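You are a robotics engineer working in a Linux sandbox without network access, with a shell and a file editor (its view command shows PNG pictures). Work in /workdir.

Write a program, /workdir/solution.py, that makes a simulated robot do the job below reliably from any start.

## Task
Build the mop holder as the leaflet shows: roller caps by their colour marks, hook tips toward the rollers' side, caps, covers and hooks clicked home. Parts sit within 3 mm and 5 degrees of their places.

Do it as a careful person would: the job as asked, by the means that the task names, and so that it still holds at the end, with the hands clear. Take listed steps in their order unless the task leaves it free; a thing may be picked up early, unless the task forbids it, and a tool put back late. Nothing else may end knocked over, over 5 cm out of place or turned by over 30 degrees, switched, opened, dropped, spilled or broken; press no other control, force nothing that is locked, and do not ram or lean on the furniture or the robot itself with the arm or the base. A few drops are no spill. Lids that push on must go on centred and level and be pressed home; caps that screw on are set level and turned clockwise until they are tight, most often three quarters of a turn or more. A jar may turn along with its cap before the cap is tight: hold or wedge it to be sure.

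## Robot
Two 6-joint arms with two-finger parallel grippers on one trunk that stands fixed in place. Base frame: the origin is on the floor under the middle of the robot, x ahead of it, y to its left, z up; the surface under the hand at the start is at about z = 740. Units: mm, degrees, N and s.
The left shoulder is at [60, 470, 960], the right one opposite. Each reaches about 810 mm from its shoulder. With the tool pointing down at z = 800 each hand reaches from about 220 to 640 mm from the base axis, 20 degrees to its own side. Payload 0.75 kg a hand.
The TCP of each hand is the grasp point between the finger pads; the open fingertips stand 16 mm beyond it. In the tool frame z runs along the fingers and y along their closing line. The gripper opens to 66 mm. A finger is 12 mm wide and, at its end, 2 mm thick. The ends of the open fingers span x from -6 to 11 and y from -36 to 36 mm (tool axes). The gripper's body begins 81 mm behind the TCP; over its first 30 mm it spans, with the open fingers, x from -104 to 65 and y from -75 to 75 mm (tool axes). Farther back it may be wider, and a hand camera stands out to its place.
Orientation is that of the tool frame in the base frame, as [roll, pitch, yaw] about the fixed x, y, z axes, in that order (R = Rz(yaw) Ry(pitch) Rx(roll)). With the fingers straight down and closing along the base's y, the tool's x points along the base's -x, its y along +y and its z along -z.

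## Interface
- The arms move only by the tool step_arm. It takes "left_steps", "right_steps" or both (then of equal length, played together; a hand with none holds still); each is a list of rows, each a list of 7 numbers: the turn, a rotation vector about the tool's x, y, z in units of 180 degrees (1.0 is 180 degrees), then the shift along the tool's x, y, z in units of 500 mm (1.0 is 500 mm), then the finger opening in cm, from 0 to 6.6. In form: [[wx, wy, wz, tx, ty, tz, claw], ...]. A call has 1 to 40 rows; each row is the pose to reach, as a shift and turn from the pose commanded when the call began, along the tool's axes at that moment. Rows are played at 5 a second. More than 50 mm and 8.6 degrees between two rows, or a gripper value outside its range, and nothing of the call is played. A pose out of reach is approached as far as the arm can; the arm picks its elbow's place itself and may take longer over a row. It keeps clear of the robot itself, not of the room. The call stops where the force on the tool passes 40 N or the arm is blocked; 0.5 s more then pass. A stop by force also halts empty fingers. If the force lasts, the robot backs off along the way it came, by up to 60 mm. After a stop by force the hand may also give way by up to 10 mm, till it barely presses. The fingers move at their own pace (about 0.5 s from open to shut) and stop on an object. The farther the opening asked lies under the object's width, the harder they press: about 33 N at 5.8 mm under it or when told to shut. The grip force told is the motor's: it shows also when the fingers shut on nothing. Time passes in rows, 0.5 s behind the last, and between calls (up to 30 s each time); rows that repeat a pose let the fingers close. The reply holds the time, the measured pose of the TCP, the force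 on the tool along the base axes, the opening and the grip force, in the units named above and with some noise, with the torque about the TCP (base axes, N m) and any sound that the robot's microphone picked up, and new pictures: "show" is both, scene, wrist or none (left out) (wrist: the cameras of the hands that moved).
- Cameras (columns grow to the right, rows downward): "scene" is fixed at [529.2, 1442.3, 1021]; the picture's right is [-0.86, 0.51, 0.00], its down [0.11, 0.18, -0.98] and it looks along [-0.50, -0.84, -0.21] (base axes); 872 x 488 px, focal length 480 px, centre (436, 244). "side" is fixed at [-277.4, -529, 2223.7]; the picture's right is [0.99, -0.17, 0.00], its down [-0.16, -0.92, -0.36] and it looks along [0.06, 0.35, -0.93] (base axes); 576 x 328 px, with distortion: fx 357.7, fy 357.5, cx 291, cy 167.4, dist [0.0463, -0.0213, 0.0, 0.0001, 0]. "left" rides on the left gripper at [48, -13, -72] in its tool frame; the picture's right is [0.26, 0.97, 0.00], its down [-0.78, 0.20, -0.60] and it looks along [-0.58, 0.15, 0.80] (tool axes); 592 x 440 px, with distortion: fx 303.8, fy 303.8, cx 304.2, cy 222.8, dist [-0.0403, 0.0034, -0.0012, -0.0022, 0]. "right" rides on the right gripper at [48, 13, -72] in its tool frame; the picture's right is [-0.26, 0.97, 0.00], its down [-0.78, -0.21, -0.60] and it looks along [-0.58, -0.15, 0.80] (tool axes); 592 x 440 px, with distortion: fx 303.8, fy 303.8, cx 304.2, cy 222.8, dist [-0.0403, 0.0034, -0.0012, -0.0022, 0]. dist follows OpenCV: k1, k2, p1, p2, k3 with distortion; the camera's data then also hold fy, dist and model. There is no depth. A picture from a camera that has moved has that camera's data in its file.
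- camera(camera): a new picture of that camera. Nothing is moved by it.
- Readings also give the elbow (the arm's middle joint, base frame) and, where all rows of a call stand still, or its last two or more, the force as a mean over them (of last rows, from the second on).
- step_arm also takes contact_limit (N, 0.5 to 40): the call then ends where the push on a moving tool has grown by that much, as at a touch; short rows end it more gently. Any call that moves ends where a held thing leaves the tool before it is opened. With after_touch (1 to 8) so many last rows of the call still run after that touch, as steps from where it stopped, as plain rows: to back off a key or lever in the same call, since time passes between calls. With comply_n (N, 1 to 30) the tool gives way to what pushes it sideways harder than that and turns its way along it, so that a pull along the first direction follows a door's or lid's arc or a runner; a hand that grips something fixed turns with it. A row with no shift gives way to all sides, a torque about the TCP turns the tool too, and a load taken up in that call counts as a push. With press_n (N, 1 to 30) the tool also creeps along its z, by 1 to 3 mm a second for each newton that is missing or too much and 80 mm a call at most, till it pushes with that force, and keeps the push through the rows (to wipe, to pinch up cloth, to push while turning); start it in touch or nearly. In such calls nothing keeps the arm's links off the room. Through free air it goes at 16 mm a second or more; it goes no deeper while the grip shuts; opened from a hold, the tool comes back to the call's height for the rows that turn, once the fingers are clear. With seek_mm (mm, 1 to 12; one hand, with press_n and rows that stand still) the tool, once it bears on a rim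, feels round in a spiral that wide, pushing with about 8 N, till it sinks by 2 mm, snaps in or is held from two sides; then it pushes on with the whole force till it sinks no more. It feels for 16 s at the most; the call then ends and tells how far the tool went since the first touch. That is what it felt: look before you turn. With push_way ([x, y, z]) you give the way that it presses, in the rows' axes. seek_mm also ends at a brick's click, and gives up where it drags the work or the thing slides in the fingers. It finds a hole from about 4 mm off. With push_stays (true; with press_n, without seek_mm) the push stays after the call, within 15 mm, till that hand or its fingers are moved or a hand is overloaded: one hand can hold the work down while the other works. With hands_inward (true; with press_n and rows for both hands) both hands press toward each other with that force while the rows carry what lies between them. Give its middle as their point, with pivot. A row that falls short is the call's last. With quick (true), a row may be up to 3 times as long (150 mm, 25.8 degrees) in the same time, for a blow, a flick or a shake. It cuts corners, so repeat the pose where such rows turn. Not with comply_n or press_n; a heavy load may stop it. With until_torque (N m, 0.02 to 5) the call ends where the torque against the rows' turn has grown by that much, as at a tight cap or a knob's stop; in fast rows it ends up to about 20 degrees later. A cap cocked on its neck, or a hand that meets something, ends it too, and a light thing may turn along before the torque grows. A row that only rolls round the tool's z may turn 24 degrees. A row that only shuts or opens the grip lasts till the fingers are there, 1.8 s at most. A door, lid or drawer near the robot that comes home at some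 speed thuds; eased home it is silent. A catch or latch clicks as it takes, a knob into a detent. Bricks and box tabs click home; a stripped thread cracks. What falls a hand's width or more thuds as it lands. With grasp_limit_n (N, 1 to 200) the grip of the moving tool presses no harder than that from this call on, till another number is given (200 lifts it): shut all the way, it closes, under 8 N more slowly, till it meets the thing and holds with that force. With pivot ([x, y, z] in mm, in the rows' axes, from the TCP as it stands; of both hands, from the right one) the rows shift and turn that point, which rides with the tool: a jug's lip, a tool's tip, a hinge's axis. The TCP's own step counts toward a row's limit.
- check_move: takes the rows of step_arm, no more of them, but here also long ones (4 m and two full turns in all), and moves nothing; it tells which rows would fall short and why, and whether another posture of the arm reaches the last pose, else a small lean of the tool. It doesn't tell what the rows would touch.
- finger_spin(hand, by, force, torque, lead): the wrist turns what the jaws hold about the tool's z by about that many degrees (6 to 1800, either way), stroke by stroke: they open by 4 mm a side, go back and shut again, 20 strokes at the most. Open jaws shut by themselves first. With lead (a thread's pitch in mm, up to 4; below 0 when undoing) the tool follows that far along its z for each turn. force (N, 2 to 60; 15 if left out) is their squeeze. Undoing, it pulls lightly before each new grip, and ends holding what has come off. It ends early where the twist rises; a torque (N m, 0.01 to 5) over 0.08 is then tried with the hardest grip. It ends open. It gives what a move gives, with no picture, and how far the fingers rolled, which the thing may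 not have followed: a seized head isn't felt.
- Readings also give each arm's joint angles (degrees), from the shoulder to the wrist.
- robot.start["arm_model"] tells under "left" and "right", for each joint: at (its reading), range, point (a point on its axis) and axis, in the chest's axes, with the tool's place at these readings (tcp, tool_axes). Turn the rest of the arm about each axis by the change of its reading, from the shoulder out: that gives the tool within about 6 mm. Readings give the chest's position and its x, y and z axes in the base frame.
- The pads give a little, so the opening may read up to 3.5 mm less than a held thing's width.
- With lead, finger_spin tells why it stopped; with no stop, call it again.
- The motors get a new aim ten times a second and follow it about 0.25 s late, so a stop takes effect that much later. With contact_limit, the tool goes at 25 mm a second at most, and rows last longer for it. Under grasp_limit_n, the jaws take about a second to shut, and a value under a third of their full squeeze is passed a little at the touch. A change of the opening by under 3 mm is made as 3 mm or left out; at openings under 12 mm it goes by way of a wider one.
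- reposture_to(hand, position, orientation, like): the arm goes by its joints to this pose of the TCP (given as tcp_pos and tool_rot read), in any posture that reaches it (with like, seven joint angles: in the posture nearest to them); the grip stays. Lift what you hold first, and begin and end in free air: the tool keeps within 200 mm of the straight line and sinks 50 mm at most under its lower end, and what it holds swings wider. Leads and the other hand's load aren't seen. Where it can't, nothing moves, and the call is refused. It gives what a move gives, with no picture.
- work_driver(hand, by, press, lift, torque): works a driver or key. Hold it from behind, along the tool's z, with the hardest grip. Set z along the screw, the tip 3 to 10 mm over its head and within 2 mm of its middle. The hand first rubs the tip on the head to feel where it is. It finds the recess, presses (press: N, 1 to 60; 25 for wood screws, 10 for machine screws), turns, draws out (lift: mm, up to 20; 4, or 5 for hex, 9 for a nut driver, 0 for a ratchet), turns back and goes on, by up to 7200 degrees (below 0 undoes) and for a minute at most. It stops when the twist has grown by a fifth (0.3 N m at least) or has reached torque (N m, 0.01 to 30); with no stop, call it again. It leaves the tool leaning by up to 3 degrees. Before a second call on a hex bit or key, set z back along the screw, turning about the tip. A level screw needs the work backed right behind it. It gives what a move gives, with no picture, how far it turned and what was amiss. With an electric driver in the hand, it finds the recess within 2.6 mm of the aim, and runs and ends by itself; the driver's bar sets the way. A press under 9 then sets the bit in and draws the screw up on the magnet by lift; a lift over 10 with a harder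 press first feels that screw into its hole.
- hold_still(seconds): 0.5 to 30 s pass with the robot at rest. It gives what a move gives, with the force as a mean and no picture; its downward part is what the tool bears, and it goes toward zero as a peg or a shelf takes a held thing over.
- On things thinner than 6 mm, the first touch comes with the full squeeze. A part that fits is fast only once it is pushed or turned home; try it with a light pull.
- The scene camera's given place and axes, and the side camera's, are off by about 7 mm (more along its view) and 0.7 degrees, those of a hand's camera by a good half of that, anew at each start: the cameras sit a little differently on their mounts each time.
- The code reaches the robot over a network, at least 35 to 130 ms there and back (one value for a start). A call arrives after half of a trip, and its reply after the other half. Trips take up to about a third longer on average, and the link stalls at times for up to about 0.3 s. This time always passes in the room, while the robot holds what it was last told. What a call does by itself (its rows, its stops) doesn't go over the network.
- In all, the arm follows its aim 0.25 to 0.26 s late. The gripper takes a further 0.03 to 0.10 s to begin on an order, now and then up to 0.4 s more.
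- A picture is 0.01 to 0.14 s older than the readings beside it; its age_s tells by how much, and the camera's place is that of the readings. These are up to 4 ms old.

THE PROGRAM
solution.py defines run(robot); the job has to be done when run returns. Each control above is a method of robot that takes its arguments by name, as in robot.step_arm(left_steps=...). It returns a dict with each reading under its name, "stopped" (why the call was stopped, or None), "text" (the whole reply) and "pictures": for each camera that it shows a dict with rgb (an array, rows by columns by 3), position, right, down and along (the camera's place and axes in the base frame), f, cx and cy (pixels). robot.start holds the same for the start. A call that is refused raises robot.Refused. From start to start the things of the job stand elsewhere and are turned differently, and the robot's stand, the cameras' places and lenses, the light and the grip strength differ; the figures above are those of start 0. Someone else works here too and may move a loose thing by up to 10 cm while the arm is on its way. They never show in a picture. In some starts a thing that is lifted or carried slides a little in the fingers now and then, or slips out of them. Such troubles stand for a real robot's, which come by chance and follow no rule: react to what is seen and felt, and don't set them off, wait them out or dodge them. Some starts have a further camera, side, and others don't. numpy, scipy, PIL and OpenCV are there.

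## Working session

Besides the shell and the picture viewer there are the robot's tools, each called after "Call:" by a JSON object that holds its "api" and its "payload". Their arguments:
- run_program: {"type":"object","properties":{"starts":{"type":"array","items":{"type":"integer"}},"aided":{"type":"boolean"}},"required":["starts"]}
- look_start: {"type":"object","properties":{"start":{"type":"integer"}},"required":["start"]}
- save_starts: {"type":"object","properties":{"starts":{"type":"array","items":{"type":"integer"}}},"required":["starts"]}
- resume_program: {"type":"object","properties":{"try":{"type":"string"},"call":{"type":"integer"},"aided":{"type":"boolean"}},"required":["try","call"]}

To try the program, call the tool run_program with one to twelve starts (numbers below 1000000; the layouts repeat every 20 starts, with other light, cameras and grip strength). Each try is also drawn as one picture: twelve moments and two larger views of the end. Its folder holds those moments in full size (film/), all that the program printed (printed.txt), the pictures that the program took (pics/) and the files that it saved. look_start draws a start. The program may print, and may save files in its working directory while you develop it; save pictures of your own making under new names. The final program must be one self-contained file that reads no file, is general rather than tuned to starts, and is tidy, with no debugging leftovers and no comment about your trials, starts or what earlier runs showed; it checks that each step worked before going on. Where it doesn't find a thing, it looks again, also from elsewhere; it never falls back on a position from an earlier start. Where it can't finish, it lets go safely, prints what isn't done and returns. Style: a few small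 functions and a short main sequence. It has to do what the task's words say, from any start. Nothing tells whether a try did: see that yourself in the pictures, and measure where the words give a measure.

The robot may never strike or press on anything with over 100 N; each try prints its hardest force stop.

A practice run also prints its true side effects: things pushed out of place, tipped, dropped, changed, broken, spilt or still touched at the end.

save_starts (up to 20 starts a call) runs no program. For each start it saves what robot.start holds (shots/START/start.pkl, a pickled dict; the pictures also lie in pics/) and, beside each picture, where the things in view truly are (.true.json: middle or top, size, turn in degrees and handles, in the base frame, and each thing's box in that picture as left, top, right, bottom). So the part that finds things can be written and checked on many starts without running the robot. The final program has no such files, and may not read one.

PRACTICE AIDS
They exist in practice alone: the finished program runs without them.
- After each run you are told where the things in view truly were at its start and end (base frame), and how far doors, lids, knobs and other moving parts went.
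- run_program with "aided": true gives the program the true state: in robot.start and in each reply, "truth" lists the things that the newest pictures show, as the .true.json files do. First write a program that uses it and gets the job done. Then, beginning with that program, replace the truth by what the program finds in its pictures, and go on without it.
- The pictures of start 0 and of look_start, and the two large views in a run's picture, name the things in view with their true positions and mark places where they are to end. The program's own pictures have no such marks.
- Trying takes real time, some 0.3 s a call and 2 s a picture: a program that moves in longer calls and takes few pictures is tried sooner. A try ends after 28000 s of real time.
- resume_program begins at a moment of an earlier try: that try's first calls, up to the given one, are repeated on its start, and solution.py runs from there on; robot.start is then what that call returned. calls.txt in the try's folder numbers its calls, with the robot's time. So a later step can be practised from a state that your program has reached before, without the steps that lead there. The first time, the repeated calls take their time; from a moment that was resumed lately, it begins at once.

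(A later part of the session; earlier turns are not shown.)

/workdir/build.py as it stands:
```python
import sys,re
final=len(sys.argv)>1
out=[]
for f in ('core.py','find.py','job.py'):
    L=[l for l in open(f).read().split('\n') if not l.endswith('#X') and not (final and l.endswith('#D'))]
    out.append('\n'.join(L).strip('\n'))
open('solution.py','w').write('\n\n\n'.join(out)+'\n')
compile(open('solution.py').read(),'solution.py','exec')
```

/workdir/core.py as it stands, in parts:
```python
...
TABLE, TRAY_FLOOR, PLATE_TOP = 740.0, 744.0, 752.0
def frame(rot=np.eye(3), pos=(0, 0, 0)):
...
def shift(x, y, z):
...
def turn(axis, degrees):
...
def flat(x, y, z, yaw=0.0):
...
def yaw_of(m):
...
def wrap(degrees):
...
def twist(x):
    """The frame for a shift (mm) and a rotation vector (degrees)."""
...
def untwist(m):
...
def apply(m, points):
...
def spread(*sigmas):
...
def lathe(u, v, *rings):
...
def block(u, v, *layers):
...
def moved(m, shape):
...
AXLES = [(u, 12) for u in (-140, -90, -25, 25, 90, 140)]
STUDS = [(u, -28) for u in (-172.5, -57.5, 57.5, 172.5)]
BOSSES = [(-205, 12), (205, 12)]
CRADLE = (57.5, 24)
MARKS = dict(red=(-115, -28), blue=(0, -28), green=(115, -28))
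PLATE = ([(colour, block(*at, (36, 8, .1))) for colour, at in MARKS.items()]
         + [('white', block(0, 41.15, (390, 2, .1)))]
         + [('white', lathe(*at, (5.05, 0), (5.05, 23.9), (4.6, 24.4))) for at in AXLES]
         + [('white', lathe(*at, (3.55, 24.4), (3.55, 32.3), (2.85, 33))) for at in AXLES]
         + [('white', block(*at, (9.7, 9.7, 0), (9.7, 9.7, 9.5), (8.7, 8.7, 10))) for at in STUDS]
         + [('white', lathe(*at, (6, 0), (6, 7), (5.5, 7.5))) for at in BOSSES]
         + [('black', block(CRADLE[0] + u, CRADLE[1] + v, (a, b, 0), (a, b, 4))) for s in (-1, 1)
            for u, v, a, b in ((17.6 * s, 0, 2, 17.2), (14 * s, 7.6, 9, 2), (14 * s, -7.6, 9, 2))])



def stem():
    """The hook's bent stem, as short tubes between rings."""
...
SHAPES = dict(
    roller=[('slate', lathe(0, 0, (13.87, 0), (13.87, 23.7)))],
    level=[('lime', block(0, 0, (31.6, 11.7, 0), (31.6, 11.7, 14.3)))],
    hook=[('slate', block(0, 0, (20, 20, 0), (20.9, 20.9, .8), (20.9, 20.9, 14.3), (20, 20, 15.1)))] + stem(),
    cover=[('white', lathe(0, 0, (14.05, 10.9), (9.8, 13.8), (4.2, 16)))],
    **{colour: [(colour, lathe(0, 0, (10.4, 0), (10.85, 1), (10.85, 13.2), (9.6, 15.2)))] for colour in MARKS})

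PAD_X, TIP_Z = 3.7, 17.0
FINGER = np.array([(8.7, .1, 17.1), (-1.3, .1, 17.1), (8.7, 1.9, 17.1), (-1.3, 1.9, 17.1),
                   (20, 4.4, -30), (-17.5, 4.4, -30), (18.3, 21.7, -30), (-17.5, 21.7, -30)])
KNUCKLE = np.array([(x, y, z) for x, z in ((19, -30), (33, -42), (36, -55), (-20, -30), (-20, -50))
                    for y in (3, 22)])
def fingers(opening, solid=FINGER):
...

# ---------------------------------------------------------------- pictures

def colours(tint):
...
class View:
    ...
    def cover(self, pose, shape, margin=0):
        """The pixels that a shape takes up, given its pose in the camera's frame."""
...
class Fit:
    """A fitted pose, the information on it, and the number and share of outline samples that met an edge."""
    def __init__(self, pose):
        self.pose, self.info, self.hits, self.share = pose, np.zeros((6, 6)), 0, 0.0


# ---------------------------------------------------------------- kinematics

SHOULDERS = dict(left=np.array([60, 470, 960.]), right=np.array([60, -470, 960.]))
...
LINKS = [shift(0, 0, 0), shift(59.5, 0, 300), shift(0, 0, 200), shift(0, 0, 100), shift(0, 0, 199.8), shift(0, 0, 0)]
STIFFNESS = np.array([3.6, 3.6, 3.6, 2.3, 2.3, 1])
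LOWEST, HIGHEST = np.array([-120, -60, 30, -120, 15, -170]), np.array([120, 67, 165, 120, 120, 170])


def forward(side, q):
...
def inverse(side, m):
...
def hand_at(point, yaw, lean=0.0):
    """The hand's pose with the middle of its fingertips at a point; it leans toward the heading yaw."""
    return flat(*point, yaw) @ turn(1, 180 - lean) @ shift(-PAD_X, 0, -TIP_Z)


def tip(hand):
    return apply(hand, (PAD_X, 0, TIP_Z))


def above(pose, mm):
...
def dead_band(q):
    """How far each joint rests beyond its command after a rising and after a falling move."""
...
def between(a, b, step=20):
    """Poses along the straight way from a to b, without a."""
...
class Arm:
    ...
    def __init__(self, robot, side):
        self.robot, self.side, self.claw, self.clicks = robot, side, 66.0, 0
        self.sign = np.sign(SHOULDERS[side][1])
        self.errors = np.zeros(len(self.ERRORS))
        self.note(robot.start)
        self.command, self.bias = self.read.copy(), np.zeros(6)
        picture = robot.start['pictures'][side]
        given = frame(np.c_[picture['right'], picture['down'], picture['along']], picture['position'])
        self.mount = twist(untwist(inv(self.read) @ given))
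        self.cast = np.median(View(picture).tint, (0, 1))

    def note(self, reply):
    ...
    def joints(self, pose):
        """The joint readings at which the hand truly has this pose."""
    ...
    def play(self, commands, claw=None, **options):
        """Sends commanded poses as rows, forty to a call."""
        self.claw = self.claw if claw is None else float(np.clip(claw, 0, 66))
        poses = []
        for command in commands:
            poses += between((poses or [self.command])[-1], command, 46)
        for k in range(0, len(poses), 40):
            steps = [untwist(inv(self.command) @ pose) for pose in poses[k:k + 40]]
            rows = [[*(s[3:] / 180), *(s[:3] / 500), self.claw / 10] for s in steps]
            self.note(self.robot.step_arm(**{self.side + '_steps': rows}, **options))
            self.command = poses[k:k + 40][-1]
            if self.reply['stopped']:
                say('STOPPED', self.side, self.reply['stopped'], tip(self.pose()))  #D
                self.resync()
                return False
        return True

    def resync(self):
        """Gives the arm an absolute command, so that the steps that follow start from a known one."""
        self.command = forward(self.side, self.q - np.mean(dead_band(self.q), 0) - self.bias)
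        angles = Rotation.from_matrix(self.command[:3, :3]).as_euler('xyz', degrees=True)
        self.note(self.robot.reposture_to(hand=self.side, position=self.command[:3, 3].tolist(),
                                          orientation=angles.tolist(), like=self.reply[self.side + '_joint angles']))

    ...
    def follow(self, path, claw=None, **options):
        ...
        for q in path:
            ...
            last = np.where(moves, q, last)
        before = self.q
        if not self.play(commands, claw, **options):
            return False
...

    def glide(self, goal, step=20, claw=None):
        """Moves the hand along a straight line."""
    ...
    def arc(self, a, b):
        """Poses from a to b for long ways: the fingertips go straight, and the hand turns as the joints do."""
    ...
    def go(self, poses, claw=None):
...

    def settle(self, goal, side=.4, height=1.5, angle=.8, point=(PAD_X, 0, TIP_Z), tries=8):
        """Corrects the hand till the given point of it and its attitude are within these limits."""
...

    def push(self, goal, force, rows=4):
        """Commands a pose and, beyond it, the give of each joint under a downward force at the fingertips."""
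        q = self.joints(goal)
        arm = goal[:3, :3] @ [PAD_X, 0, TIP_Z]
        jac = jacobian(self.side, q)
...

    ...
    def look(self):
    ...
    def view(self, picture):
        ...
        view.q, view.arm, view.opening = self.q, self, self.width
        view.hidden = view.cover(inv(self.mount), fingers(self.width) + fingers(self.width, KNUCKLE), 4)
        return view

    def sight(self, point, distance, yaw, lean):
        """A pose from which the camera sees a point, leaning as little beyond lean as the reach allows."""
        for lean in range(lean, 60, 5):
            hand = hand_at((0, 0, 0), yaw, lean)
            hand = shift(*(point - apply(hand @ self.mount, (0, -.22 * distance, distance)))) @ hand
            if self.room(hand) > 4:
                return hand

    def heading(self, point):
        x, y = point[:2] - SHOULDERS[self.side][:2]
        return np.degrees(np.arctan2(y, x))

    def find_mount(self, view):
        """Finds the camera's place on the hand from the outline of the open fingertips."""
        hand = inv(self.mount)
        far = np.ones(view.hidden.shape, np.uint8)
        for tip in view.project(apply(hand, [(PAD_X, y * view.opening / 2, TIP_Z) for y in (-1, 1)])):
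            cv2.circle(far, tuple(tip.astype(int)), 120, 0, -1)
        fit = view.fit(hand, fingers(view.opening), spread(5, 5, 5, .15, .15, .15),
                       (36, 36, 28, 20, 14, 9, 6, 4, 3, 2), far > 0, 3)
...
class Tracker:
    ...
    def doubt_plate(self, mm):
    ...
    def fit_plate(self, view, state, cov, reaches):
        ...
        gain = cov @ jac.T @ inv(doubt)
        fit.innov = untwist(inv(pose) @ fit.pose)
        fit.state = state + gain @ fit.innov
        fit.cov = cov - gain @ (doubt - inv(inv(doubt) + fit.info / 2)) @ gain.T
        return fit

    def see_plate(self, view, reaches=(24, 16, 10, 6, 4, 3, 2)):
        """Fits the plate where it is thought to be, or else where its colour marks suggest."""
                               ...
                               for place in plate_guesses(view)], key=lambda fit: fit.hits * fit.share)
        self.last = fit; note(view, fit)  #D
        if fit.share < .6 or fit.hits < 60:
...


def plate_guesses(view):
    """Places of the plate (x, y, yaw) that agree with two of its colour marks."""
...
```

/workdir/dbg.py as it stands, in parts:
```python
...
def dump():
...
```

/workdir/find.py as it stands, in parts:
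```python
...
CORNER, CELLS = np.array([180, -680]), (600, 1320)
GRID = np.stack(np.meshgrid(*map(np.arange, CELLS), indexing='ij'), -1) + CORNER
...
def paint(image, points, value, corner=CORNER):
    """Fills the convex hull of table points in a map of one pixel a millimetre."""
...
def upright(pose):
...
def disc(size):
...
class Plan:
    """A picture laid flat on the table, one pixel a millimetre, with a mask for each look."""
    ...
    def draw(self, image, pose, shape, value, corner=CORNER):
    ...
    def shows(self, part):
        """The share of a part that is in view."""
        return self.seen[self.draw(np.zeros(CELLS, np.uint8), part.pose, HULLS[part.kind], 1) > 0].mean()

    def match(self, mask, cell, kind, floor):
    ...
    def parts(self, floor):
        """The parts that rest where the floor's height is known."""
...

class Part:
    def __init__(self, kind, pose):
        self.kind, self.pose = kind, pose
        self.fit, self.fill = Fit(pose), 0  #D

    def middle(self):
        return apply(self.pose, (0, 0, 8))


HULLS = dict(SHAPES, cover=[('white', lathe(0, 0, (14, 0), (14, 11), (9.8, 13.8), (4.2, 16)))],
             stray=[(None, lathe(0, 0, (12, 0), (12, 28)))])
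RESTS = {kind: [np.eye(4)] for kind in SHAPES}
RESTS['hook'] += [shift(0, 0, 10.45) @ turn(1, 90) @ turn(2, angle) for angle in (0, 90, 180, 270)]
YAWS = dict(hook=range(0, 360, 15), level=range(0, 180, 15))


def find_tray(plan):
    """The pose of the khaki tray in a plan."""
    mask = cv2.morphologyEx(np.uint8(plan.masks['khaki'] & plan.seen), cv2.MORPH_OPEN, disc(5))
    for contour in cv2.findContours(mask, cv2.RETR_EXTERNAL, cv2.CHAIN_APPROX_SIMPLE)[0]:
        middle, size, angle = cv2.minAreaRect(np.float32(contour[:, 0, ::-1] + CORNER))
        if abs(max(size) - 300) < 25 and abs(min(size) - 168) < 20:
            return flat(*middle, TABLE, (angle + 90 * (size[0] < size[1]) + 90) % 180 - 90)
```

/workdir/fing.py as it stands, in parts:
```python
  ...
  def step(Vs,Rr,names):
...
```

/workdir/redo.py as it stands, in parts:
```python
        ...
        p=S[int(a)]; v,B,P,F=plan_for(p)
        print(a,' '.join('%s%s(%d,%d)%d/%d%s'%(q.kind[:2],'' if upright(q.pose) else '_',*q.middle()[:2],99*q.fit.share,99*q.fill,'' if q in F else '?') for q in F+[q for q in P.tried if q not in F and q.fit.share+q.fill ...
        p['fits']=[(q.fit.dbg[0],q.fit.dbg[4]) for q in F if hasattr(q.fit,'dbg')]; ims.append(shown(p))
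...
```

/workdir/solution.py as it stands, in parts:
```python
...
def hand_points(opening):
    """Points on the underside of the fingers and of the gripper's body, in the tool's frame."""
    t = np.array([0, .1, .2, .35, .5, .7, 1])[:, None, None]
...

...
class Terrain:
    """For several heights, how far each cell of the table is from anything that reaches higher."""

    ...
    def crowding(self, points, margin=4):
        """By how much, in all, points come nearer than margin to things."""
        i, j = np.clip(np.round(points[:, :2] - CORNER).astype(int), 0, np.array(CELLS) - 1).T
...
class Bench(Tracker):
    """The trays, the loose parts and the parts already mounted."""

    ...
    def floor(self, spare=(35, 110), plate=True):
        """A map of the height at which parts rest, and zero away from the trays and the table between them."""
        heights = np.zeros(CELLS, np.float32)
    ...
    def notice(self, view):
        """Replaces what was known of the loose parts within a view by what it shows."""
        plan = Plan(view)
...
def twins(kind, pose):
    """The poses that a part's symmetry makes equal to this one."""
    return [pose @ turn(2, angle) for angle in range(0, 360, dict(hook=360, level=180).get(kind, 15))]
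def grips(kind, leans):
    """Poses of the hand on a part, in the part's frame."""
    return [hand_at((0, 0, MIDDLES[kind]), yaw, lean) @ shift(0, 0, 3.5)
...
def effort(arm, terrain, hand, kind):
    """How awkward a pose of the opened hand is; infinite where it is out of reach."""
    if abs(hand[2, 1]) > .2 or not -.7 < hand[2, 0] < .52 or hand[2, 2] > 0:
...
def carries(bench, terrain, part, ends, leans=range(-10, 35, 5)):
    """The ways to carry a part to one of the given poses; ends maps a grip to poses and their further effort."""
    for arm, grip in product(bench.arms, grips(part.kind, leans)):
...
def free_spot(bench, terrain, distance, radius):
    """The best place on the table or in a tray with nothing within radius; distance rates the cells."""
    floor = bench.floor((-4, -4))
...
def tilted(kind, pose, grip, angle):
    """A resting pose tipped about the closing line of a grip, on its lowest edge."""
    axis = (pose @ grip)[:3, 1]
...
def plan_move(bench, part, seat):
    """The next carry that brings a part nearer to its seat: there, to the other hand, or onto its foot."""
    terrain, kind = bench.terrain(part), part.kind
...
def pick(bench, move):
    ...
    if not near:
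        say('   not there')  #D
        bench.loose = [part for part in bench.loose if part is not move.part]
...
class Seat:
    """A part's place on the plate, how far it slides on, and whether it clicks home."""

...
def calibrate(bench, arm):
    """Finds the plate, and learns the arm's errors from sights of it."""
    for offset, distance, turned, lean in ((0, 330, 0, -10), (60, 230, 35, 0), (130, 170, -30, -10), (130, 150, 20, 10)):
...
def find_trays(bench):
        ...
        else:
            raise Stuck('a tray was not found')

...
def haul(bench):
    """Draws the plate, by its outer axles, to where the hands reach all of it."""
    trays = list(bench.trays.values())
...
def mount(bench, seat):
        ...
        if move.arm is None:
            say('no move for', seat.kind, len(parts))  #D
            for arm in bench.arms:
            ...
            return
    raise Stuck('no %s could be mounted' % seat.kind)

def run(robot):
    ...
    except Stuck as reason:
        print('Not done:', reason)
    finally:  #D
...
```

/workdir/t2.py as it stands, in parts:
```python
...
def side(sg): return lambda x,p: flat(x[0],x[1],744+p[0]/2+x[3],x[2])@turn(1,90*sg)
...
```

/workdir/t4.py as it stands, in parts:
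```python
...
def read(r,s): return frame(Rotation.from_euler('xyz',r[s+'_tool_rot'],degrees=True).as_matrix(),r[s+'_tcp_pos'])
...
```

```bash
cd /workdir && python3 - <<'E'
s=open('core.py').read()
def rep(a,b):
    global s
    assert s.count(a)==1,(s.count(a),a)
    s=s.replace(a,b)
rep("""(14 * s, -7.6, 9, 2))])



def stem""","""(14 * s, -7.6, 9, 2))])


def stem""")
rep("""
PAD_X, TIP_Z = 3.7, 17.0
""","""HULLS = dict(SHAPES, cover=[('white', lathe(0, 0, (14, 0), (14, 11), (9.8, 13.8), (4.2, 16)))],
             stray=[(None, lathe(0, 0, (12, 0), (12, 28)))])
WIDTHS = dict(roller=27.8, level=11.8, hook=21, cover=28, red=21.7, blue=21.7, green=21.7)
MIDDLES = dict(roller=12.5, level=9, hook=8, cover=7, red=8, blue=8, green=8)

PAD_X, TIP_Z = 3.7, 17.0
TIP = np.array([PAD_X, 0, TIP_Z])
""")
rep("""# ---------------------------------------------------------------- pictures
""",'''class Part:
    def __init__(self, kind, pose):
        self.kind, self.pose, self.sure = kind, pose, True
        self.fit, self.fill = Fit(pose), 0  #D

    def middle(self):
        return apply(self.pose, (0, 0, 8))

    def points(self):
        return apply(self.pose, np.vstack([points for _, points in HULLS[self.kind]]))


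class Dropped(Exception):
    """A part has left the fingers."""


class Stuck(Exception):
    """The job can't go on."""


# ---------------------------------------------------------------- pictures
''')
rep("""shift(-PAD_X, 0, -TIP_Z)""","""shift(*-TIP)""")
rep("""    return apply(hand, (PAD_X, 0, TIP_Z))""","""    return apply(hand, TIP)""")
rep("""STIFFNESS = np.array([3.6, 3.6, 3.6, 2.3, 2.3, 1])
""","""STIFFNESS = np.array([3.6, 3.6, 3.6, 2.3, 2.3, 1])
SLACK = np.array([.12, .15, .3, .2, .2, .15])
""")
rep("""        self.command, self.bias = self.read.copy(), np.zeros(6)
""","""        self.command, self.bias, self.sense, self.load = self.read.copy(), np.zeros(6), np.zeros(6), None
""")
rep("""                self.resync()
                return False
        return True
""","""                self.resync()
            if self.load and self.width < WIDTHS[self.load.kind] - 5:
                self.load = None
                raise Dropped
            if stopped:
                return False
        return True
""")
rep("""            if self.reply['stopped']:
""","""            if stopped := self.reply['stopped']:
""")
rep("""        self.command = forward(self.side, self.q - np.mean(dead_band(self.q), 0) - self.bias)
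""","""        self.command, self.sense = forward(self.side, self.q - np.mean(dead_band(self.q), 0) - self.bias), np.zeros(6)
""")
rep("""        before = self.q
        if not""","""        before, self.sense = self.q, np.where(sense, sense, self.sense)
        if not""")
rep("point=(PAD_X, 0, TIP_Z)","point=TIP")
rep("goal[:3, :3] @ [PAD_X, 0, TIP_Z]","goal[:3, :3] @ TIP")
rep('''    def push(self, goal''','''    def inch(self, point, step):
        """Moves a point of the hand a short step by shoulder and wrist alone, the other joints resting in their slack."""
        at = apply(self.pose(), point)
        jac = np.array([apply(self.pose(self.q + .01 * unit), point) - at for unit in np.eye(6)]).T / .01
        turns = np.zeros(6)
        turns[[1, 3, 4]] = np.linalg.solve(jac[:, [1, 3, 4]], step)
        if turns[1] < .05:
            turns[[1, 3, 4]] = 0, *np.linalg.solve(jac[:2, 3:5], step[:2])
        sense = np.sign(turns) * (abs(turns) > .05)
        turns, self.sense = turns * abs(sense) + (sense - self.sense) * SLACK, sense
        self.play([forward(self.side, inverse(self.side, self.command) + turns)])

    def wiggle(self, degrees):
        """Leads the fingertips once round a small circle with the wrist."""
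        middle = inverse(self.side, self.command)
        angles = np.linspace(0, 2.5 * np.pi, 16)
        turns = [(0, 0, 0, np.cos(a) / np.sin(np.radians(middle[4])), np.sin(a), 0) for a in angles] + [np.zeros(6)] * 2
        self.play([forward(self.side, middle + degrees * np.array(t)) for t in turns])

    def push(self, goal''')
rep('''        view.hidden = view.cover(inv(self.mount), fingers(self.width) + fingers(self.width, KNUCKLE), 4)
        return view
''','''        view.hidden = view.cover(inv(self.mount), fingers(self.width) + fingers(self.width, KNUCKLE), 4)
        if self.load:
            self.see_load(view)
            view.hidden |= view.cover(inv(self.mount) @ self.load.pose, HULLS[self.load.kind], 4)
        return view

    def see_load(self, view):
        """Finds how the held part sits in the fingers: near where it was, or else slid along the pads."""
        kind, held = self.load.kind, self.load.pose
        axes = np.kron(np.eye(2), held[:3, :3])
        axes[:3, 3:] = np.radians(np.cross(held[:3, :3].T, held[:3, :3] @ (0, 0, MIDDLES[kind]))).T
        best = Fit(inv(self.mount) @ held)
        for doubt, reaches, enough in ((1, (6, 4, 3, 2), .65), (5, (30, 22, 16, 10, 6, 4, 3, 2), .75)):
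            cov = inv(axes) @ spread(1.2 * doubt, .4, .7 * doubt, .5, 1.5 * doubt, .5) @ inv(axes).T
            fit = view.fit(inv(self.mount) @ held, SHAPES[kind], cov, reaches, step=3)
            say('   in hand', doubt, fit.hits, '%.2f' % fit.share, axes @ untwist(inv(held) @ self.mount @ fit.pose)); note(view, fit, held=held, kind=kind)  #D
            if fit.share > max(enough, best.share + .1):
                best = fit
            if fit.share > .8:
                break
        self.load.pose = self.mount @ best.pose
''')
a=s.index("    def see_plate(self, view"); b=s.index("        self.last = fit;")
s=s[:a]+'''    def see_plate(self, view):
        """Fits the plate where it is thought to be, or else nearby or where its colour marks suggest."""
        fit = self.fit_plate(view, self.state, self.cov, (8, 5, 3, 2, 2))
        if fit.share < .85:
            cov = self.cov + spread(*np.zeros(len(self.state) - 3), 12, 12, 3)
            other = max((self.fit_plate(view, np.r_[self.state[:-3], place], cov, (24, 16, 10, 6, 4, 3, 2))
                         for place in [self.state[-3:], *plate_guesses(view)]), key=Fit.merit)
            fit = other if other.merit() > 1.2 * fit.merit() else fit
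        say('   plate', fit.hits, '%.2f' % fit.share, fit.state[-3:], fit.state[-3:] - self.state[-3:]); note(view, plate=(self.plate(), list(self.placed)))  #D
'''+s[b:]
rep("""np.zeros((6, 6)), 0, 0.0
""","""np.zeros((6, 6)), 0, 0.0

    def merit(self):
        return self.hits * self.share
""")
rep("""        fit.innov = untwist(inv(pose) @ fit.pose)
        fit.state = state + gain @ fit.innov
""","""        fit.state = state + gain @ untwist(inv(pose) @ fit.pose)
""")
open('core.py','w').write(s)

s=open('find.py').read()
a=s.index("class Part:"); b=s.index("RESTS = {")
s=s[:a]+s[b:]
rep('''        """The share of a part that is in view."""
        return self.seen[self.draw(np.zeros(CELLS, np.uint8), part.pose, HULLS[part.kind], 1) > 0].mean()
''','''        """Whether a part is in view with a margin all round."""
        area = cv2.dilate(self.draw(np.zeros(CELLS, np.uint8), part.pose, HULLS[part.kind], 1), disc(7)) > 0
        return area.any() and self.seen[area].mean() > .97
''')
open('find.py','w').write(s)
E
cat > job.py <<'E'
from find import *  #X

# ---------------------------------------------------------------- the bench

LEVELS = np.array([741, 745, 749, 753, 757, 762, 769, 777, 786, 793, 800])
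SLAB = block(0, 0, (450, 90, 0))


@lru_cache
def hand_points(opening):
    """Points on the underside of the fingers and of the gripper's body, in the tool's frame."""
    t = np.array([0, .1, .2, .35, .5, .7, 1])[:, None, None]
    finger = (FINGER[:4] * (1 - t) + FINGER[4:] * t).reshape(-1, 3)
    finger = np.vstack([finger, (finger[::2] + finger[1::2]) / 2]) + [0, opening / 2, 0]
    body = [(x, y, -77) for x in np.linspace(-104, 65, 12) for y in np.linspace(-75, 75, 11)]
    return np.vstack([finger, finger * [1, -1, 1], body])


class Terrain:
    """For several heights, how far each cell of the table is from anything that reaches higher."""

    def __init__(self, heights):
        self.gaps = np.array([cv2.distanceTransform(np.uint8(heights < z), cv2.DIST_L2, 3) for z in LEVELS])

    def crowding(self, points, margin=4):
        """By how much, in all, points come nearer than margin to things."""
        i, j = np.clip(np.round(points[:, :2] - CORNER).astype(int), 0, np.array(CELLS) - 1).T
        level = np.searchsorted(LEVELS, points[:, 2]) - 1
        return np.maximum(margin - self.gaps[level, i, j] * (level >= 0), 0).sum()


class Bench(Tracker):
    """The trays, the loose parts and the parts already mounted."""

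    def __init__(self, robot):
        super().__init__(robot)
        self.trays, self.loose = {}, []

    def floor(self, near=35, far=110):
        """A map of the height at which parts rest, and zero away from the trays and the table between them."""
        heights = np.zeros(CELLS, np.float32)
        outline = block((far - near) / 2, 0, (300 + near + far, 168 + 2 * far, 0))
        paint(heights, np.vstack([apply(tray, outline) for tray in self.trays.values()]), TABLE)
        for tray in self.trays.values():
            paint(heights, apply(tray, block(0, 0, (298, 166, 0))), TRAY_FLOOR)
        return paint(heights, apply(self.plate(), SLAB), PLATE_TOP)

    def terrain(self, without=None):
        heights = np.full(CELLS, TABLE, np.float32)
        for tray in self.trays.values():
            paint(heights, apply(tray, block(0, 0, (300, 168, 0))), PLATE_TOP)
            paint(heights, apply(tray, block(0, 0, (290, 158, 0))), TRAY_FLOOR)
        solids = moved(self.plate(), [(None, SLAB)] + PLATE + self.placed)
        solids += [solid for part in self.loose if part is not without for solid in moved(part.pose, HULLS[part.kind])]
        for _, points in sorted(solids, key=lambda solid: solid[1][:, 2].max()):
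            paint(heights, points, points[:, 2].max())
        return Terrain(heights)

    def travel(self, arm, goal, claw=None):
        """Gets the other hand out of the way, then leads this one to a pose."""
        for other in self.arms:
            if other is not arm and tip(other.pose())[1] * other.sign < 300:
                self.park(other)
        self.lead(arm, goal, claw)

    def lead(self, arm, goal, claw=None):
        """Takes the hand and its load over all that is in the way to a pose."""
        terrain, start = self.terrain(), arm.pose()
        if norm(untwist(inv(start) @ goal)) < 25:
            return arm.glide(goal, 6, claw)
        points = np.vstack([hand_points(arm.claw if claw is None else claw), *([arm.load.points()] if arm.load else [])])
        for top in max(tip(start)[2], tip(goal)[2]) + np.arange(0, 120, 6):
            way = arm.arc(above(start, top - tip(start)[2]), above(goal, top - tip(goal)[2]))
            if not any(terrain.crowding(apply(above(pose, -8), points), 12) for pose in way):
                break
        if top > tip(start)[2] + 3 and tip(start)[2] < 830:
            arm.glide(way[0], 14)
        arm.go(way[1:] + way[-1:] + between(way[-1], goal, 10), claw)

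    def park(self, arm):
        self.lead(arm, hand_at((330, 400 * arm.sign, 900), 0))

    def look_at(self, arm, point, distance, yaw, lean):
        goal = arm.sight(point, distance, yaw, lean)
        if goal is not None:
            self.travel(arm, goal, None if arm.load else 66)
        return arm.look()

    def find_plate(self, arm):
        """Looks for the plate from above, first where it was."""
        self.doubt_plate(5)
        for (x, y), distance in zip(((0, 40), (0, 0), (80, 60), (-60, 60), (40, -90)), (270, 350, 350, 350, 380)):
            point = self.plate()[:3, 3] + (x, y * arm.sign, 0)
            if self.see_plate(self.look_at(arm, point, distance, arm.heading(point) / 2, -10)) is not None:
                return
        raise Stuck('the plate was not found')

    def free_floor(self, plan):
        taken = plan.draw(np.zeros(CELLS, np.uint8), self.plate(), PLATE + self.placed, 1)
        return self.floor() * (cv2.dilate(taken, disc(7)) == 0)

    def notice(self, view):
        """Replaces what was known of the loose parts within a view by what it shows."""
        plan = Plan(view)
        found = plan.parts(self.free_floor(plan))
        note(view, *[part.fit for part in found], floor=(dict(self.trays), self.plate(), list(self.placed)))  #D
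        self.loose = [part for part in self.loose if not plan.shows(part)]
        for new in found:
            new.sure = new.kind != 'stray' and plan.shows(new)
            same = [part for part in self.loose if norm(new.middle() - part.middle()) < 15 and part not in found]
            if new.sure or not any(part.sure for part in same):
                self.loose = [part for part in self.loose if part not in same] + [new]
        say('   sees', ' '.join('%s%s(%d,%d)%d/%d%s' % (p.kind[:2], '' if upright(p.pose) else '_', *p.middle()[:2], 99 * p.fit.share, 99 * p.fill, '' if p.sure else '?') for p in found))  #D


# ---------------------------------------------------------------- planning

SPARE = 8


def twins(kind, pose):
    """The poses that a part's symmetry makes equal to this one."""
    return [pose @ turn(2, angle) for angle in range(0, 360, dict(hook=360, level=180).get(kind, 15))]


def grips(kind, leans):
    """Poses of the hand on a part, in the part's frame."""
    return [hand_at((0, 0, MIDDLES[kind]), yaw, lean) @ shift(0, 0, 3.5)
            for yaw in range(0, 360, 90 if kind == 'hook' else 360) for lean in leans]


def effort(arm, terrain, hand, opening):
    """How awkward a pose of the opened hand is; infinite where it is out of reach."""
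    if abs(hand[2, 1]) > .2 or not -.7 < hand[2, 0] < .52 or hand[2, 2] > 0:
        return np.inf
    q = arm.joints(hand)
    room = min((q - LOWEST).min(), (HIGHEST - q).min())
    if room < 3 or apply(hand, (0, 0, -200))[0] < 215:
        return np.inf
    return (terrain.crowding(apply(hand, hand_points(opening))) + max(75 - q[2], 0) ** 2 / 40
            + abs(q[5] - q[3]) / 30 + 6 * hand[2, 0] ** 2 + max(15 - room, 0) / 2)


class Move:
    """One carry: its effort, the arm, the part, the grip on it, and the part's pose before and after."""

    def __init__(self, cost=np.inf, arm=None, part=None, grip=None, start=None, end=None):
        self.cost, self.arm, self.part, self.grip, self.start, self.end = cost, arm, part, grip, start, end
        self.final = False


def cheapest(moves):
    return min([Move(), *moves], key=lambda move: move.cost)


def carries(bench, terrain, part, ends, leans=range(-10, 35, 5)):
    """The ways to carry a part to one of the given poses; ends maps a grip to poses and their further effort."""
    opening = WIDTHS[part.kind] + SPARE
    for arm, grip in product(bench.arms, grips(part.kind, leans)):
        cost, start = min(((effort(arm, terrain, pose @ grip, opening), pose) for pose in twins(part.kind, part.pose)),
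                          key=lambda pair: pair[0])
        cost += 15 * abs(grip[0, 1])  # a hook's stem shows best when it points along the closing line
        if cost < np.inf:
            for end, further in ends(grip):
                yield Move(cost + further + effort(arm, terrain, end @ grip, opening), arm, part, grip, start, end)


def direct(bench, terrain, part, seat):
    ends = [(pose, 0) for pose in twins(part.kind, bench.plate() @ seat.pose)]
    move = cheapest(carries(bench, terrain, part, lambda grip: ends))
    move.final = True
    return move


def free_spot(bench, terrain, distance, radius):
    """The best place on the table or in a tray with nothing within radius; distance rates the cells."""
    floor = bench.floor(-4, -4)
    gap = np.where(floor == TABLE, terrain.gaps[0], terrain.gaps[1] * (floor == TRAY_FLOOR))
    cell = np.unravel_index(np.argmin(distance + 30 * np.maximum(radius - gap, 0) + 1e4 * (gap == 0)), CELLS)
    return *GRID[cell], floor[cell]


def home_spot(bench, terrain, sign):
    """A roomy place within easy reach of the arm on one side."""
    return free_spot(bench, terrain, norm(GRID - (430, 330 * sign), axis=2), 45)


def grounded(kind, pose):
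    """A pose raised or lowered till the part just touches the level of its origin."""
    return above(pose, pose[2, 3] - Part(kind, pose).points()[:, 2].min())


def tilted(kind, pose, grip, angle):
    """A resting pose tipped about the closing line of a grip, on its lowest edge."""
    axis = (pose @ grip)[:3, 1]
    return grounded(kind, frame(twist(np.r_[0, 0, 0, axis * angle])[:3, :3] @ pose[:3, :3], pose[:3, 3]))


def plan_move(bench, part, seat):
    """The next carry that brings a part nearer to its seat: there, to the other hand, or onto its foot."""
    terrain, kind = bench.terrain(part), part.kind
    move = direct(bench, terrain, part, seat) if upright(part.pose) else Move()
    if move.cost < 22:
        return move
    reach = [norm(GRID - shoulder[:2], axis=2) for shoulder in SHOULDERS.values()]
    spots = [free_spot(bench, terrain, np.maximum(*reach), 28)]
    if not upright(part.pose):
        spots.append(home_spot(bench, terrain, np.sign(part.pose[1, 3])))
    stops = [flat(*spot, yaw) for spot in spots for yaw in YAWS.get(kind, [0])[::2]]
    stops = [(stop, 20 + min(direct(bench, terrain, Part(kind, stop), seat).cost, 60)) for stop in stops]
    stops = [(twin, further) for stop, further in stops for twin in twins(kind, stop)]
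    if upright(part.pose):
        stops = [(stop, further) for stop, further in stops if further < 80]
        return cheapest([move, *carries(bench, terrain, part, lambda grip: stops)])

    def tipped(grip):
        return [(tilted(kind, stop, grip, -angle * np.sign(grip[2, 0])), further + abs(angle) / 3)
                for stop, further in stops for angle in (18, 26)]
    lying = grounded(kind, frame(part.pose[:3, :3]))
    turned = [(flat(*spots[1], yaw) @ lying, 150 + abs(wrap(yaw + np.degrees(np.arctan2(*lying[1::-1, 2])))) / 10)
              for yaw in range(0, 360, 30)]
    return cheapest([*carries(bench, terrain, part, tipped, (-56, -48, 60, 68)),
                     *carries(bench, terrain, part, lambda grip: turned, (-100, -90, -80, 80, 90, 100))])


# ---------------------------------------------------------------- handling

def pick(bench, move):
    """Grips the part where a last look shows it; tells whether the hand now holds it."""
    arm, kind = move.arm, move.part.kind
    bench.travel(arm, above(move.start @ move.grip @ shift(0, 0, -40), 14), 66)
    bench.notice(arm.look())
    near = [(norm(untwist(inv(pose) @ move.start)[3:]), pose, part) for part in bench.loose
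            if part.kind == kind and part.sure and part is not move.part and norm(part.middle() - move.part.middle()) < 8
            for pose in twins(kind, part.pose)]
    angle, pose, part = min(near, key=lambda entry: entry[0], default=(180, None, None))
    if angle > 12:
        say('   not there')  #D
        bench.loose = [part for part in bench.loose if part is not move.part]
        return False
    goal = pose @ move.grip
    ready = above(goal @ shift(0, 0, -22), 8)
    arm.glide(ready, claw=WIDTHS[kind] + SPARE)
    arm.settle(ready, 1.2, 6, 2, tries=3)
    arm.glide(above(goal, 1), 6)
    arm.settle(goal, 1, 1.2, 2, tries=3)
    miss = tip(arm.pose()) - tip(goal)
    width = arm.grip(0) if norm(miss[:2]) < 4 and miss[2] < 4.6 else 0
    say('   pick', miss, 'width', float(width), 'moved', part.middle() - move.part.middle())  #D
    if abs(width + 1 - WIDTHS[kind]) > 2.5:
        let_go(arm, WIDTHS[kind] + SPARE)
        bench.notice(arm.look())
        return False
    bench.loose.remove(part)
    arm.load = Part(kind, twist(untwist(inv(arm.pose()) @ goal) * [1, 0, 1, 0, 1, 0]) @ inv(move.grip))
    return True


def let_go(arm, opening):
    """Opens the fingers a little, draws the hand back and opens it wide."""
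    arm.load = None
    arm.grip(opening)
    arm.glide(above(arm.pose() @ shift(0, 0, -24), 26), 8)
    arm.grip(66)


def lower(arm, point, aim, depth=0):
    """Lowers a point of the hand toward the aim till it bears on something; returns the height that is left.

    Just over a rim that stands depth above the aim, it waits till the point is well centred.
    """
    lead = waits = 0
    miss = apply(arm.pose(), point) - aim
    while lead < 3.5 and miss[2] > -6:
        gap = miss[2] - depth
        wait = depth and .2 < gap < 2.5 and norm(miss[:2]) > .4 and waits < 6
        drop = 0 if wait else np.clip(min(abs(gap) - 1.5, miss[2]), 1.3, 5)
        arm.inch(point, np.r_[np.clip(-miss[:2], -2.5, 2.5), -drop])
        before, miss = miss[2], apply(arm.pose(), point) - aim
        lead, waits = max(lead + drop - (before - miss[2]), 0 if gap < 3 else -99) , waits + wait
        lead = max(lead, 0) if gap < 3 or before - miss[2] < .4 * drop else 0
        say('      lower', miss, lead, arm.reply[arm.side + '_force'])  #D
    return miss[2]


def press(arm, forces):
    """Pushes down harder and harder where the hand is, till something clicks or gives way."""
    clicks, start = arm.clicks, arm.pose()
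    for force in forces:
        sunk = tip(start)[2] - tip(arm.pose())[2]
        if arm.clicks > clicks or sunk > 2.5 or not arm.push(above(start, -sunk), force):
            break
        say('      push', force, tip(arm.pose()) - tip(start), arm.reply[arm.side + '_force'])  #D
    arm.push(arm.pose(), 0)


def set_down(bench, arm, end):
    """Stands the held part at a free place."""
    part = Part(arm.load.kind, end)
    for attempt in range(2):
        bench.travel(arm, above(end @ inv(arm.load.pose), 14))
        if not attempt:
            arm.look()
    foot = arm.load.pose[:3, 3]
    height = lower(arm, foot, end[:3, 3])
    say('   down', height)  #D
    let_go(arm, WIDTHS[part.kind] + SPARE)
    if upright(end):
        part.pose = flat(*end[:2, 3], part.points()[:, 2].min(), yaw_of(end))
    bench.loose.append(part)
    bench.notice(arm.look())


def put_away(bench, arm):
    """Stands the held part at a free place on the arm's own side."""
    terrain, load = bench.terrain(), arm.load
    spot = home_spot(bench, terrain, arm.sign)
    set_down(bench, arm, min((flat(*spot, yaw) for yaw in range(0, 360, 15)),
                             key=lambda end: effort(arm, terrain, end @ inv(load.pose), WIDTHS[load.kind] + SPARE)))


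def hover(bench, arm, local, height, claw=None):
    """Brings the hand or its load over a pose given on the plate; returns that pose as it is seen from there."""
    for attempt in range(4):
        goal = bench.plate() @ local
        bench.travel(arm, above(goal @ inv(arm.load.pose) if arm.load else goal, height), claw)
        plate = bench.see_plate(arm.look())
        seen = frame((bench.plate() @ local)[:3, :3], apply(bench.plate() if plate is None else plate, local[:3, 3]))
        if plate is None and not attempt:
            bench.find_plate(arm)
        elif norm((seen - goal)[:2, 3]) < 6:
            break
    return seen


def thread(arm, goal, depth):
    """Slides the held part onto its peg, feeling round if it meets the rim; tells whether it went on."""
    foot, hand = arm.load.pose[:3, 3], goal @ inv(arm.load.pose)
    arm.glide(above(hand, depth + 7), 3)
    arm.settle(above(hand, depth + 6), 1.5, 3, 1, foot, 3)
    height = lower(arm, foot, goal[:3, 3], depth)
    for degrees in (.5, .75, 1, 1.2):
        if height < .4 * depth:
            break
        arm.wiggle(degrees)
        at = apply(arm.pose(), foot)
        say('      wiggle', degrees, at - goal[:3, 3])  #D
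        if at[2] - goal[2, 3] < height - 1:
            height = lower(arm, foot, np.r_[at[:2], goal[2, 3]])
    return height < .4 * depth


def insert(bench, arm, end, seat):
    """Puts the held part on its seat; tells whether it went on."""
    local = inv(bench.plate()) @ end
    for _ in range(3):
        if thread(arm, hover(bench, arm, local, seat.depth + 12), seat.depth):
            if seat.clicks and arm.clicks == seat.clicks_before:
                press(arm, (6, 11, 16, 20))
            arm.push(arm.pose(), 0)
            let_go(arm, WIDTHS[seat.kind] + SPARE)
            return True
        say('   BLOCKED')  #D
        arm.glide(above(arm.pose(), 12), 4)
        bench.doubt_plate(2)
    return False


def press_home(bench, seat):
    """Presses a part on its seat with the fingertips; on a hook they straddle the stem."""
    terrain, opening = bench.terrain(), 13 * (seat.kind == 'hook')
    top = seat.pose @ shift(0, 0, 15.5)
    hands = [hand_at(top[:3, 3], yaw, lean) @ shift(5 * np.sign(lean), 0, 0) for lean in range(0, 35, 5)
             for yaw in ((90, 270) if opening else range(0, 360, 15))]
    arm, local = min(product(bench.arms, hands),
                     key=lambda pair: effort(pair[0], terrain, above(bench.plate() @ pair[1], 20), opening))
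    goal = hover(bench, arm, local, 45, 66)
    arm.grip(opening)
    arm.glide(above(goal, 9), 6)
    height = lower(arm, TIP, tip(goal), 3)
    say('   PRESS HOME', arm.side, height)  #D
    press(arm, (10, 16, 21, 25, 28, 31, 34))
    let_go(arm, opening)
    return arm


# ---------------------------------------------------------------- the job

class Seat:
    """A part's place on the plate, how far it slides on, and whether it clicks home."""

    def __init__(self, kind, at, z, depth, clicks):
        self.kind, self.pose, self.depth, self.clicks = kind, shift(*at, z), depth, clicks


SEATS = ([Seat('level', CRADLE, 0, 5, False)] + [Seat('roller', at, 0, 33, False) for at in AXLES]
         + [Seat(min(MARKS, key=lambda colour: abs(MARKS[colour][0] - at[0])), at, 24.2, 9, True) for at in AXLES]
         + [Seat('hook', at, 0, 10, True) for at in STUDS] + [Seat('cover', at, 0, 8, True) for at in BOSSES])


def calibrate(bench, arm):
    """Finds the plate, and learns the arm's errors from sights of it."""
    bench.find_plate(arm)
    for offset, distance, turned, lean in ((60, 230, 35, 0), (130, 170, -30, -10), (130, 150, 20, 10)):
        point = apply(bench.plate(), (offset * arm.sign * np.sign(bench.plate()[1, 0]), 0, 0))
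        bench.see_plate(bench.look_at(arm, point, distance, arm.heading(point) + turned * arm.sign, lean))


def find_tray_of(bench, arm):
    for x, y in product((450, 380, 520), (350, 280, 420)):
        point = np.array([x, bench.plate()[1, 3] + y * arm.sign, TABLE])
        tray = find_tray(Plan(bench.look_at(arm, point, 400, -15 * arm.sign, -25)))
        if tray is not None and tray[1, 3] * arm.sign > 0:
            bench.trays[arm.side] = tray
            say(arm.side, 'tray', tray[:2, 3], yaw_of(tray))  #D
            return
    raise Stuck('a tray was not found')


def survey(bench, arm, points, kind=None):
    """Looks at points given in the frame of the arm's tray, till a part of the wanted kind is seen."""
    tray = bench.trays[arm.side]
    for x, y in points:
        bench.notice(bench.look_at(arm, apply(tray, (x, y * arm.sign, 0)), 260, yaw_of(tray) - 15 * arm.sign, -20))
        if any(part.kind == kind for part in bench.loose):
            return True


IN_TRAY = (-70, -60), (70, -60), (70, 60), (-70, 60)
ROUND_TRAY = (-100, -190), (-100, -330), (40, -330), (40, -190), (190, -120), (190, 60), (40, 160), (-90, 160)


def haul(bench):
    """Draws the plate, by its outer axles, to where the hands reach all of it."""
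    trays = list(bench.trays.values())
    middle = np.mean([apply(tray, (-62, 0, 0)) for tray in trays], 0)
    holds = []
    for arm in bench.arms:
        for _ in range(3):
            before = bench.plate()
            axle = apply(before, (140 * arm.sign * np.sign(before[1, 0]), 12, 9))
            hands = [hand_at(axle, arm.heading(axle), lean) for lean in range(10, 45, 4)]
            hold = inv(before) @ next((hand for hand in hands if arm.room(hand) > 8), hands[-1])
            bench.lead(arm, above(before @ hold, 55), 40)
            bench.see_plate(arm.look())
            if norm((bench.plate() - before)[:2, 3]) < 6:
                break
        arm.glide(bench.plate() @ hold, 8)
        arm.settle(bench.plate() @ hold, 1, 2, 2, tries=3)
        say(arm.side, 'holds', float(arm.grip(0)))  #D
        arm.grip(0)
        holds.append((arm, inv(bench.plate()) @ arm.pose()))
    start = bench.state[-3:].copy()
    yaw = np.degrees(np.arctan2(*(trays[0] - trays[1])[1::-1, 3]))
    way = np.r_[middle[:2] - start[:2], (yaw - start[2] + 90) % 180 - 90]
    steps = int(norm(way * [1, 1, 3]) / 22) + 1
    for k, (arm, hold) in product(range(1, steps + 1), holds):
        x, y, yaw = start + way * k / steps
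        arm.glide(flat(x, y, PLATE_TOP, yaw) @ hold)
    for arm, _ in holds:
        arm.grip(30)
    bench.state[-3:] = start + way
    bench.doubt_plate(8)
    for arm, _ in holds:
        let_go(arm, 30)
        bench.see_plate(arm.look())


def choose(bench, seat):
    """The best next carry for a seat; it looks round if no fitting part is known."""
    for points, arm in [(None, None), *product((IN_TRAY, ROUND_TRAY), bench.arms)]:
        if arm:
            survey(bench, arm, points, seat.kind)
        move = cheapest(plan_move(bench, part, seat) for part in bench.loose if part.kind == seat.kind)
        if move.arm:
            return move
        say('no move for', seat.kind)  #D
    raise Stuck('no %s was found within reach' % seat.kind)


def clicks(bench):
    return sum(arm.clicks for arm in bench.arms)


def mount(bench, seat):
    """Brings a part to its seat, by as many carries as it takes, and sees it home."""
    for attempt in range(12):
        move = choose(bench, seat)
        arm = move.arm
        say(seat.kind, seat.pose[:2, 3], move.arm.side, 'cost', move.cost, 'from', move.start[:3, 3], 'to', move.end[:3, 3], 'FINAL' if move.final else '', 'lean', *[np.degrees(np.arcsin(-(p @ move.grip)[2, 0])) for p in (move.start, move.end)], 'yaw', *[wrap(yaw_of(p @ move.grip) + 180) for p in (move.start, move.end)])  #D
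        before, seat.clicks_before = clicks(bench), arm.clicks
        try:
            if not pick(bench, move):
                continue
            if not move.final:
                set_down(bench, arm, move.end)
            elif insert(bench, arm, move.end, seat):
                break
            else:
                put_away(bench, arm)
        except Dropped:
            say('DROPPED', tip(arm.pose()))  #D
            point = np.r_[tip(arm.pose())[:2], TABLE]
            bench.notice(bench.look_at(arm, point, 220, arm.heading(point), -15))
    else:
        raise Stuck('no %s could be mounted' % seat.kind)
    bench.placed += moved(seat.pose, SHAPES[seat.kind])
    for attempt in range(4):
        bench.doubt_plate(2)
        if bench.see_plate(arm.look()) is None:
            bench.find_plate(arm)
        if not seat.clicks or clicks(bench) > before:
            say('   RESULT', seat.kind, 'ok')  #D
            return
        if attempt < 3:
            arm = press_home(bench, seat)
    print('Not done: a %s did not click home' % seat.kind)


def run(robot):
    robot = Rec(robot)  #D
    bench = Bench(robot)
    bench.state[-3:] = 480, 0, -90
    try:
        for arm in bench.arms:
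            arm.find_mount(arm.view(robot.start['pictures'][arm.side]))
            arm.resync()
        for arm in bench.arms[::-1]:
            calibrate(bench, arm)
        for arm in bench.arms:
            find_tray_of(bench, arm)
        haul(bench)
        for arm in bench.arms:
            survey(bench, arm, IN_TRAY)
        for seat in SEATS:
            mount(bench, seat)
    except Stuck as reason:
        print('Not done:', reason)
    finally:  #D
        dump()  #D
    for arm in bench.arms:
        bench.park(arm)
E
python3 - <<'E'
s=open('/workdir/job.py').read()
a='''        lead, waits = max(lead + drop - (before - miss[2]), 0 if gap < 3 else -99) , waits + wait
        lead = max(lead, 0) if gap < 3 or before - miss[2] < .4 * drop else 0
'''
b='''        sunk, waits = before - miss[2], waits + wait
        lead = max(lead + drop - sunk, 0) if sunk < .5 * drop + .01 else max(lead - 1, 0)
'''
assert a in s
s=s.replace(a,b)
s=s.replace("while lead < 3.5 and miss[2] > -6:","while lead < (3.5 if miss[2] < depth + 3 else 12) and miss[2] > -6:")
open('/workdir/job.py','w').write(s)
E
python3 build.py && python3 -c "import solution" && python3 -m pyflakes solution.py 2>&1 | grep -v "may be undefined\|import \*" | head
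```

```text
python3.13: No module named pyflakes
```

```bash
cd /workdir && python3 - <<'E'
s=open('/workdir/job.py').read()
a='''        lead = max(lead + drop - sunk, 0) if sunk < .5 * drop + .01 else max(lead - 1, 0)
'''
b='''        lead = np.clip(lead + drop - sunk, 0, 1 if 0 < drop < 2 * sunk else 99)
'''
assert a in s
s=s.replace(a,b)
open('/workdir/job.py','w').write(s)
E
python3 build.py
```

```text
(no output)
```

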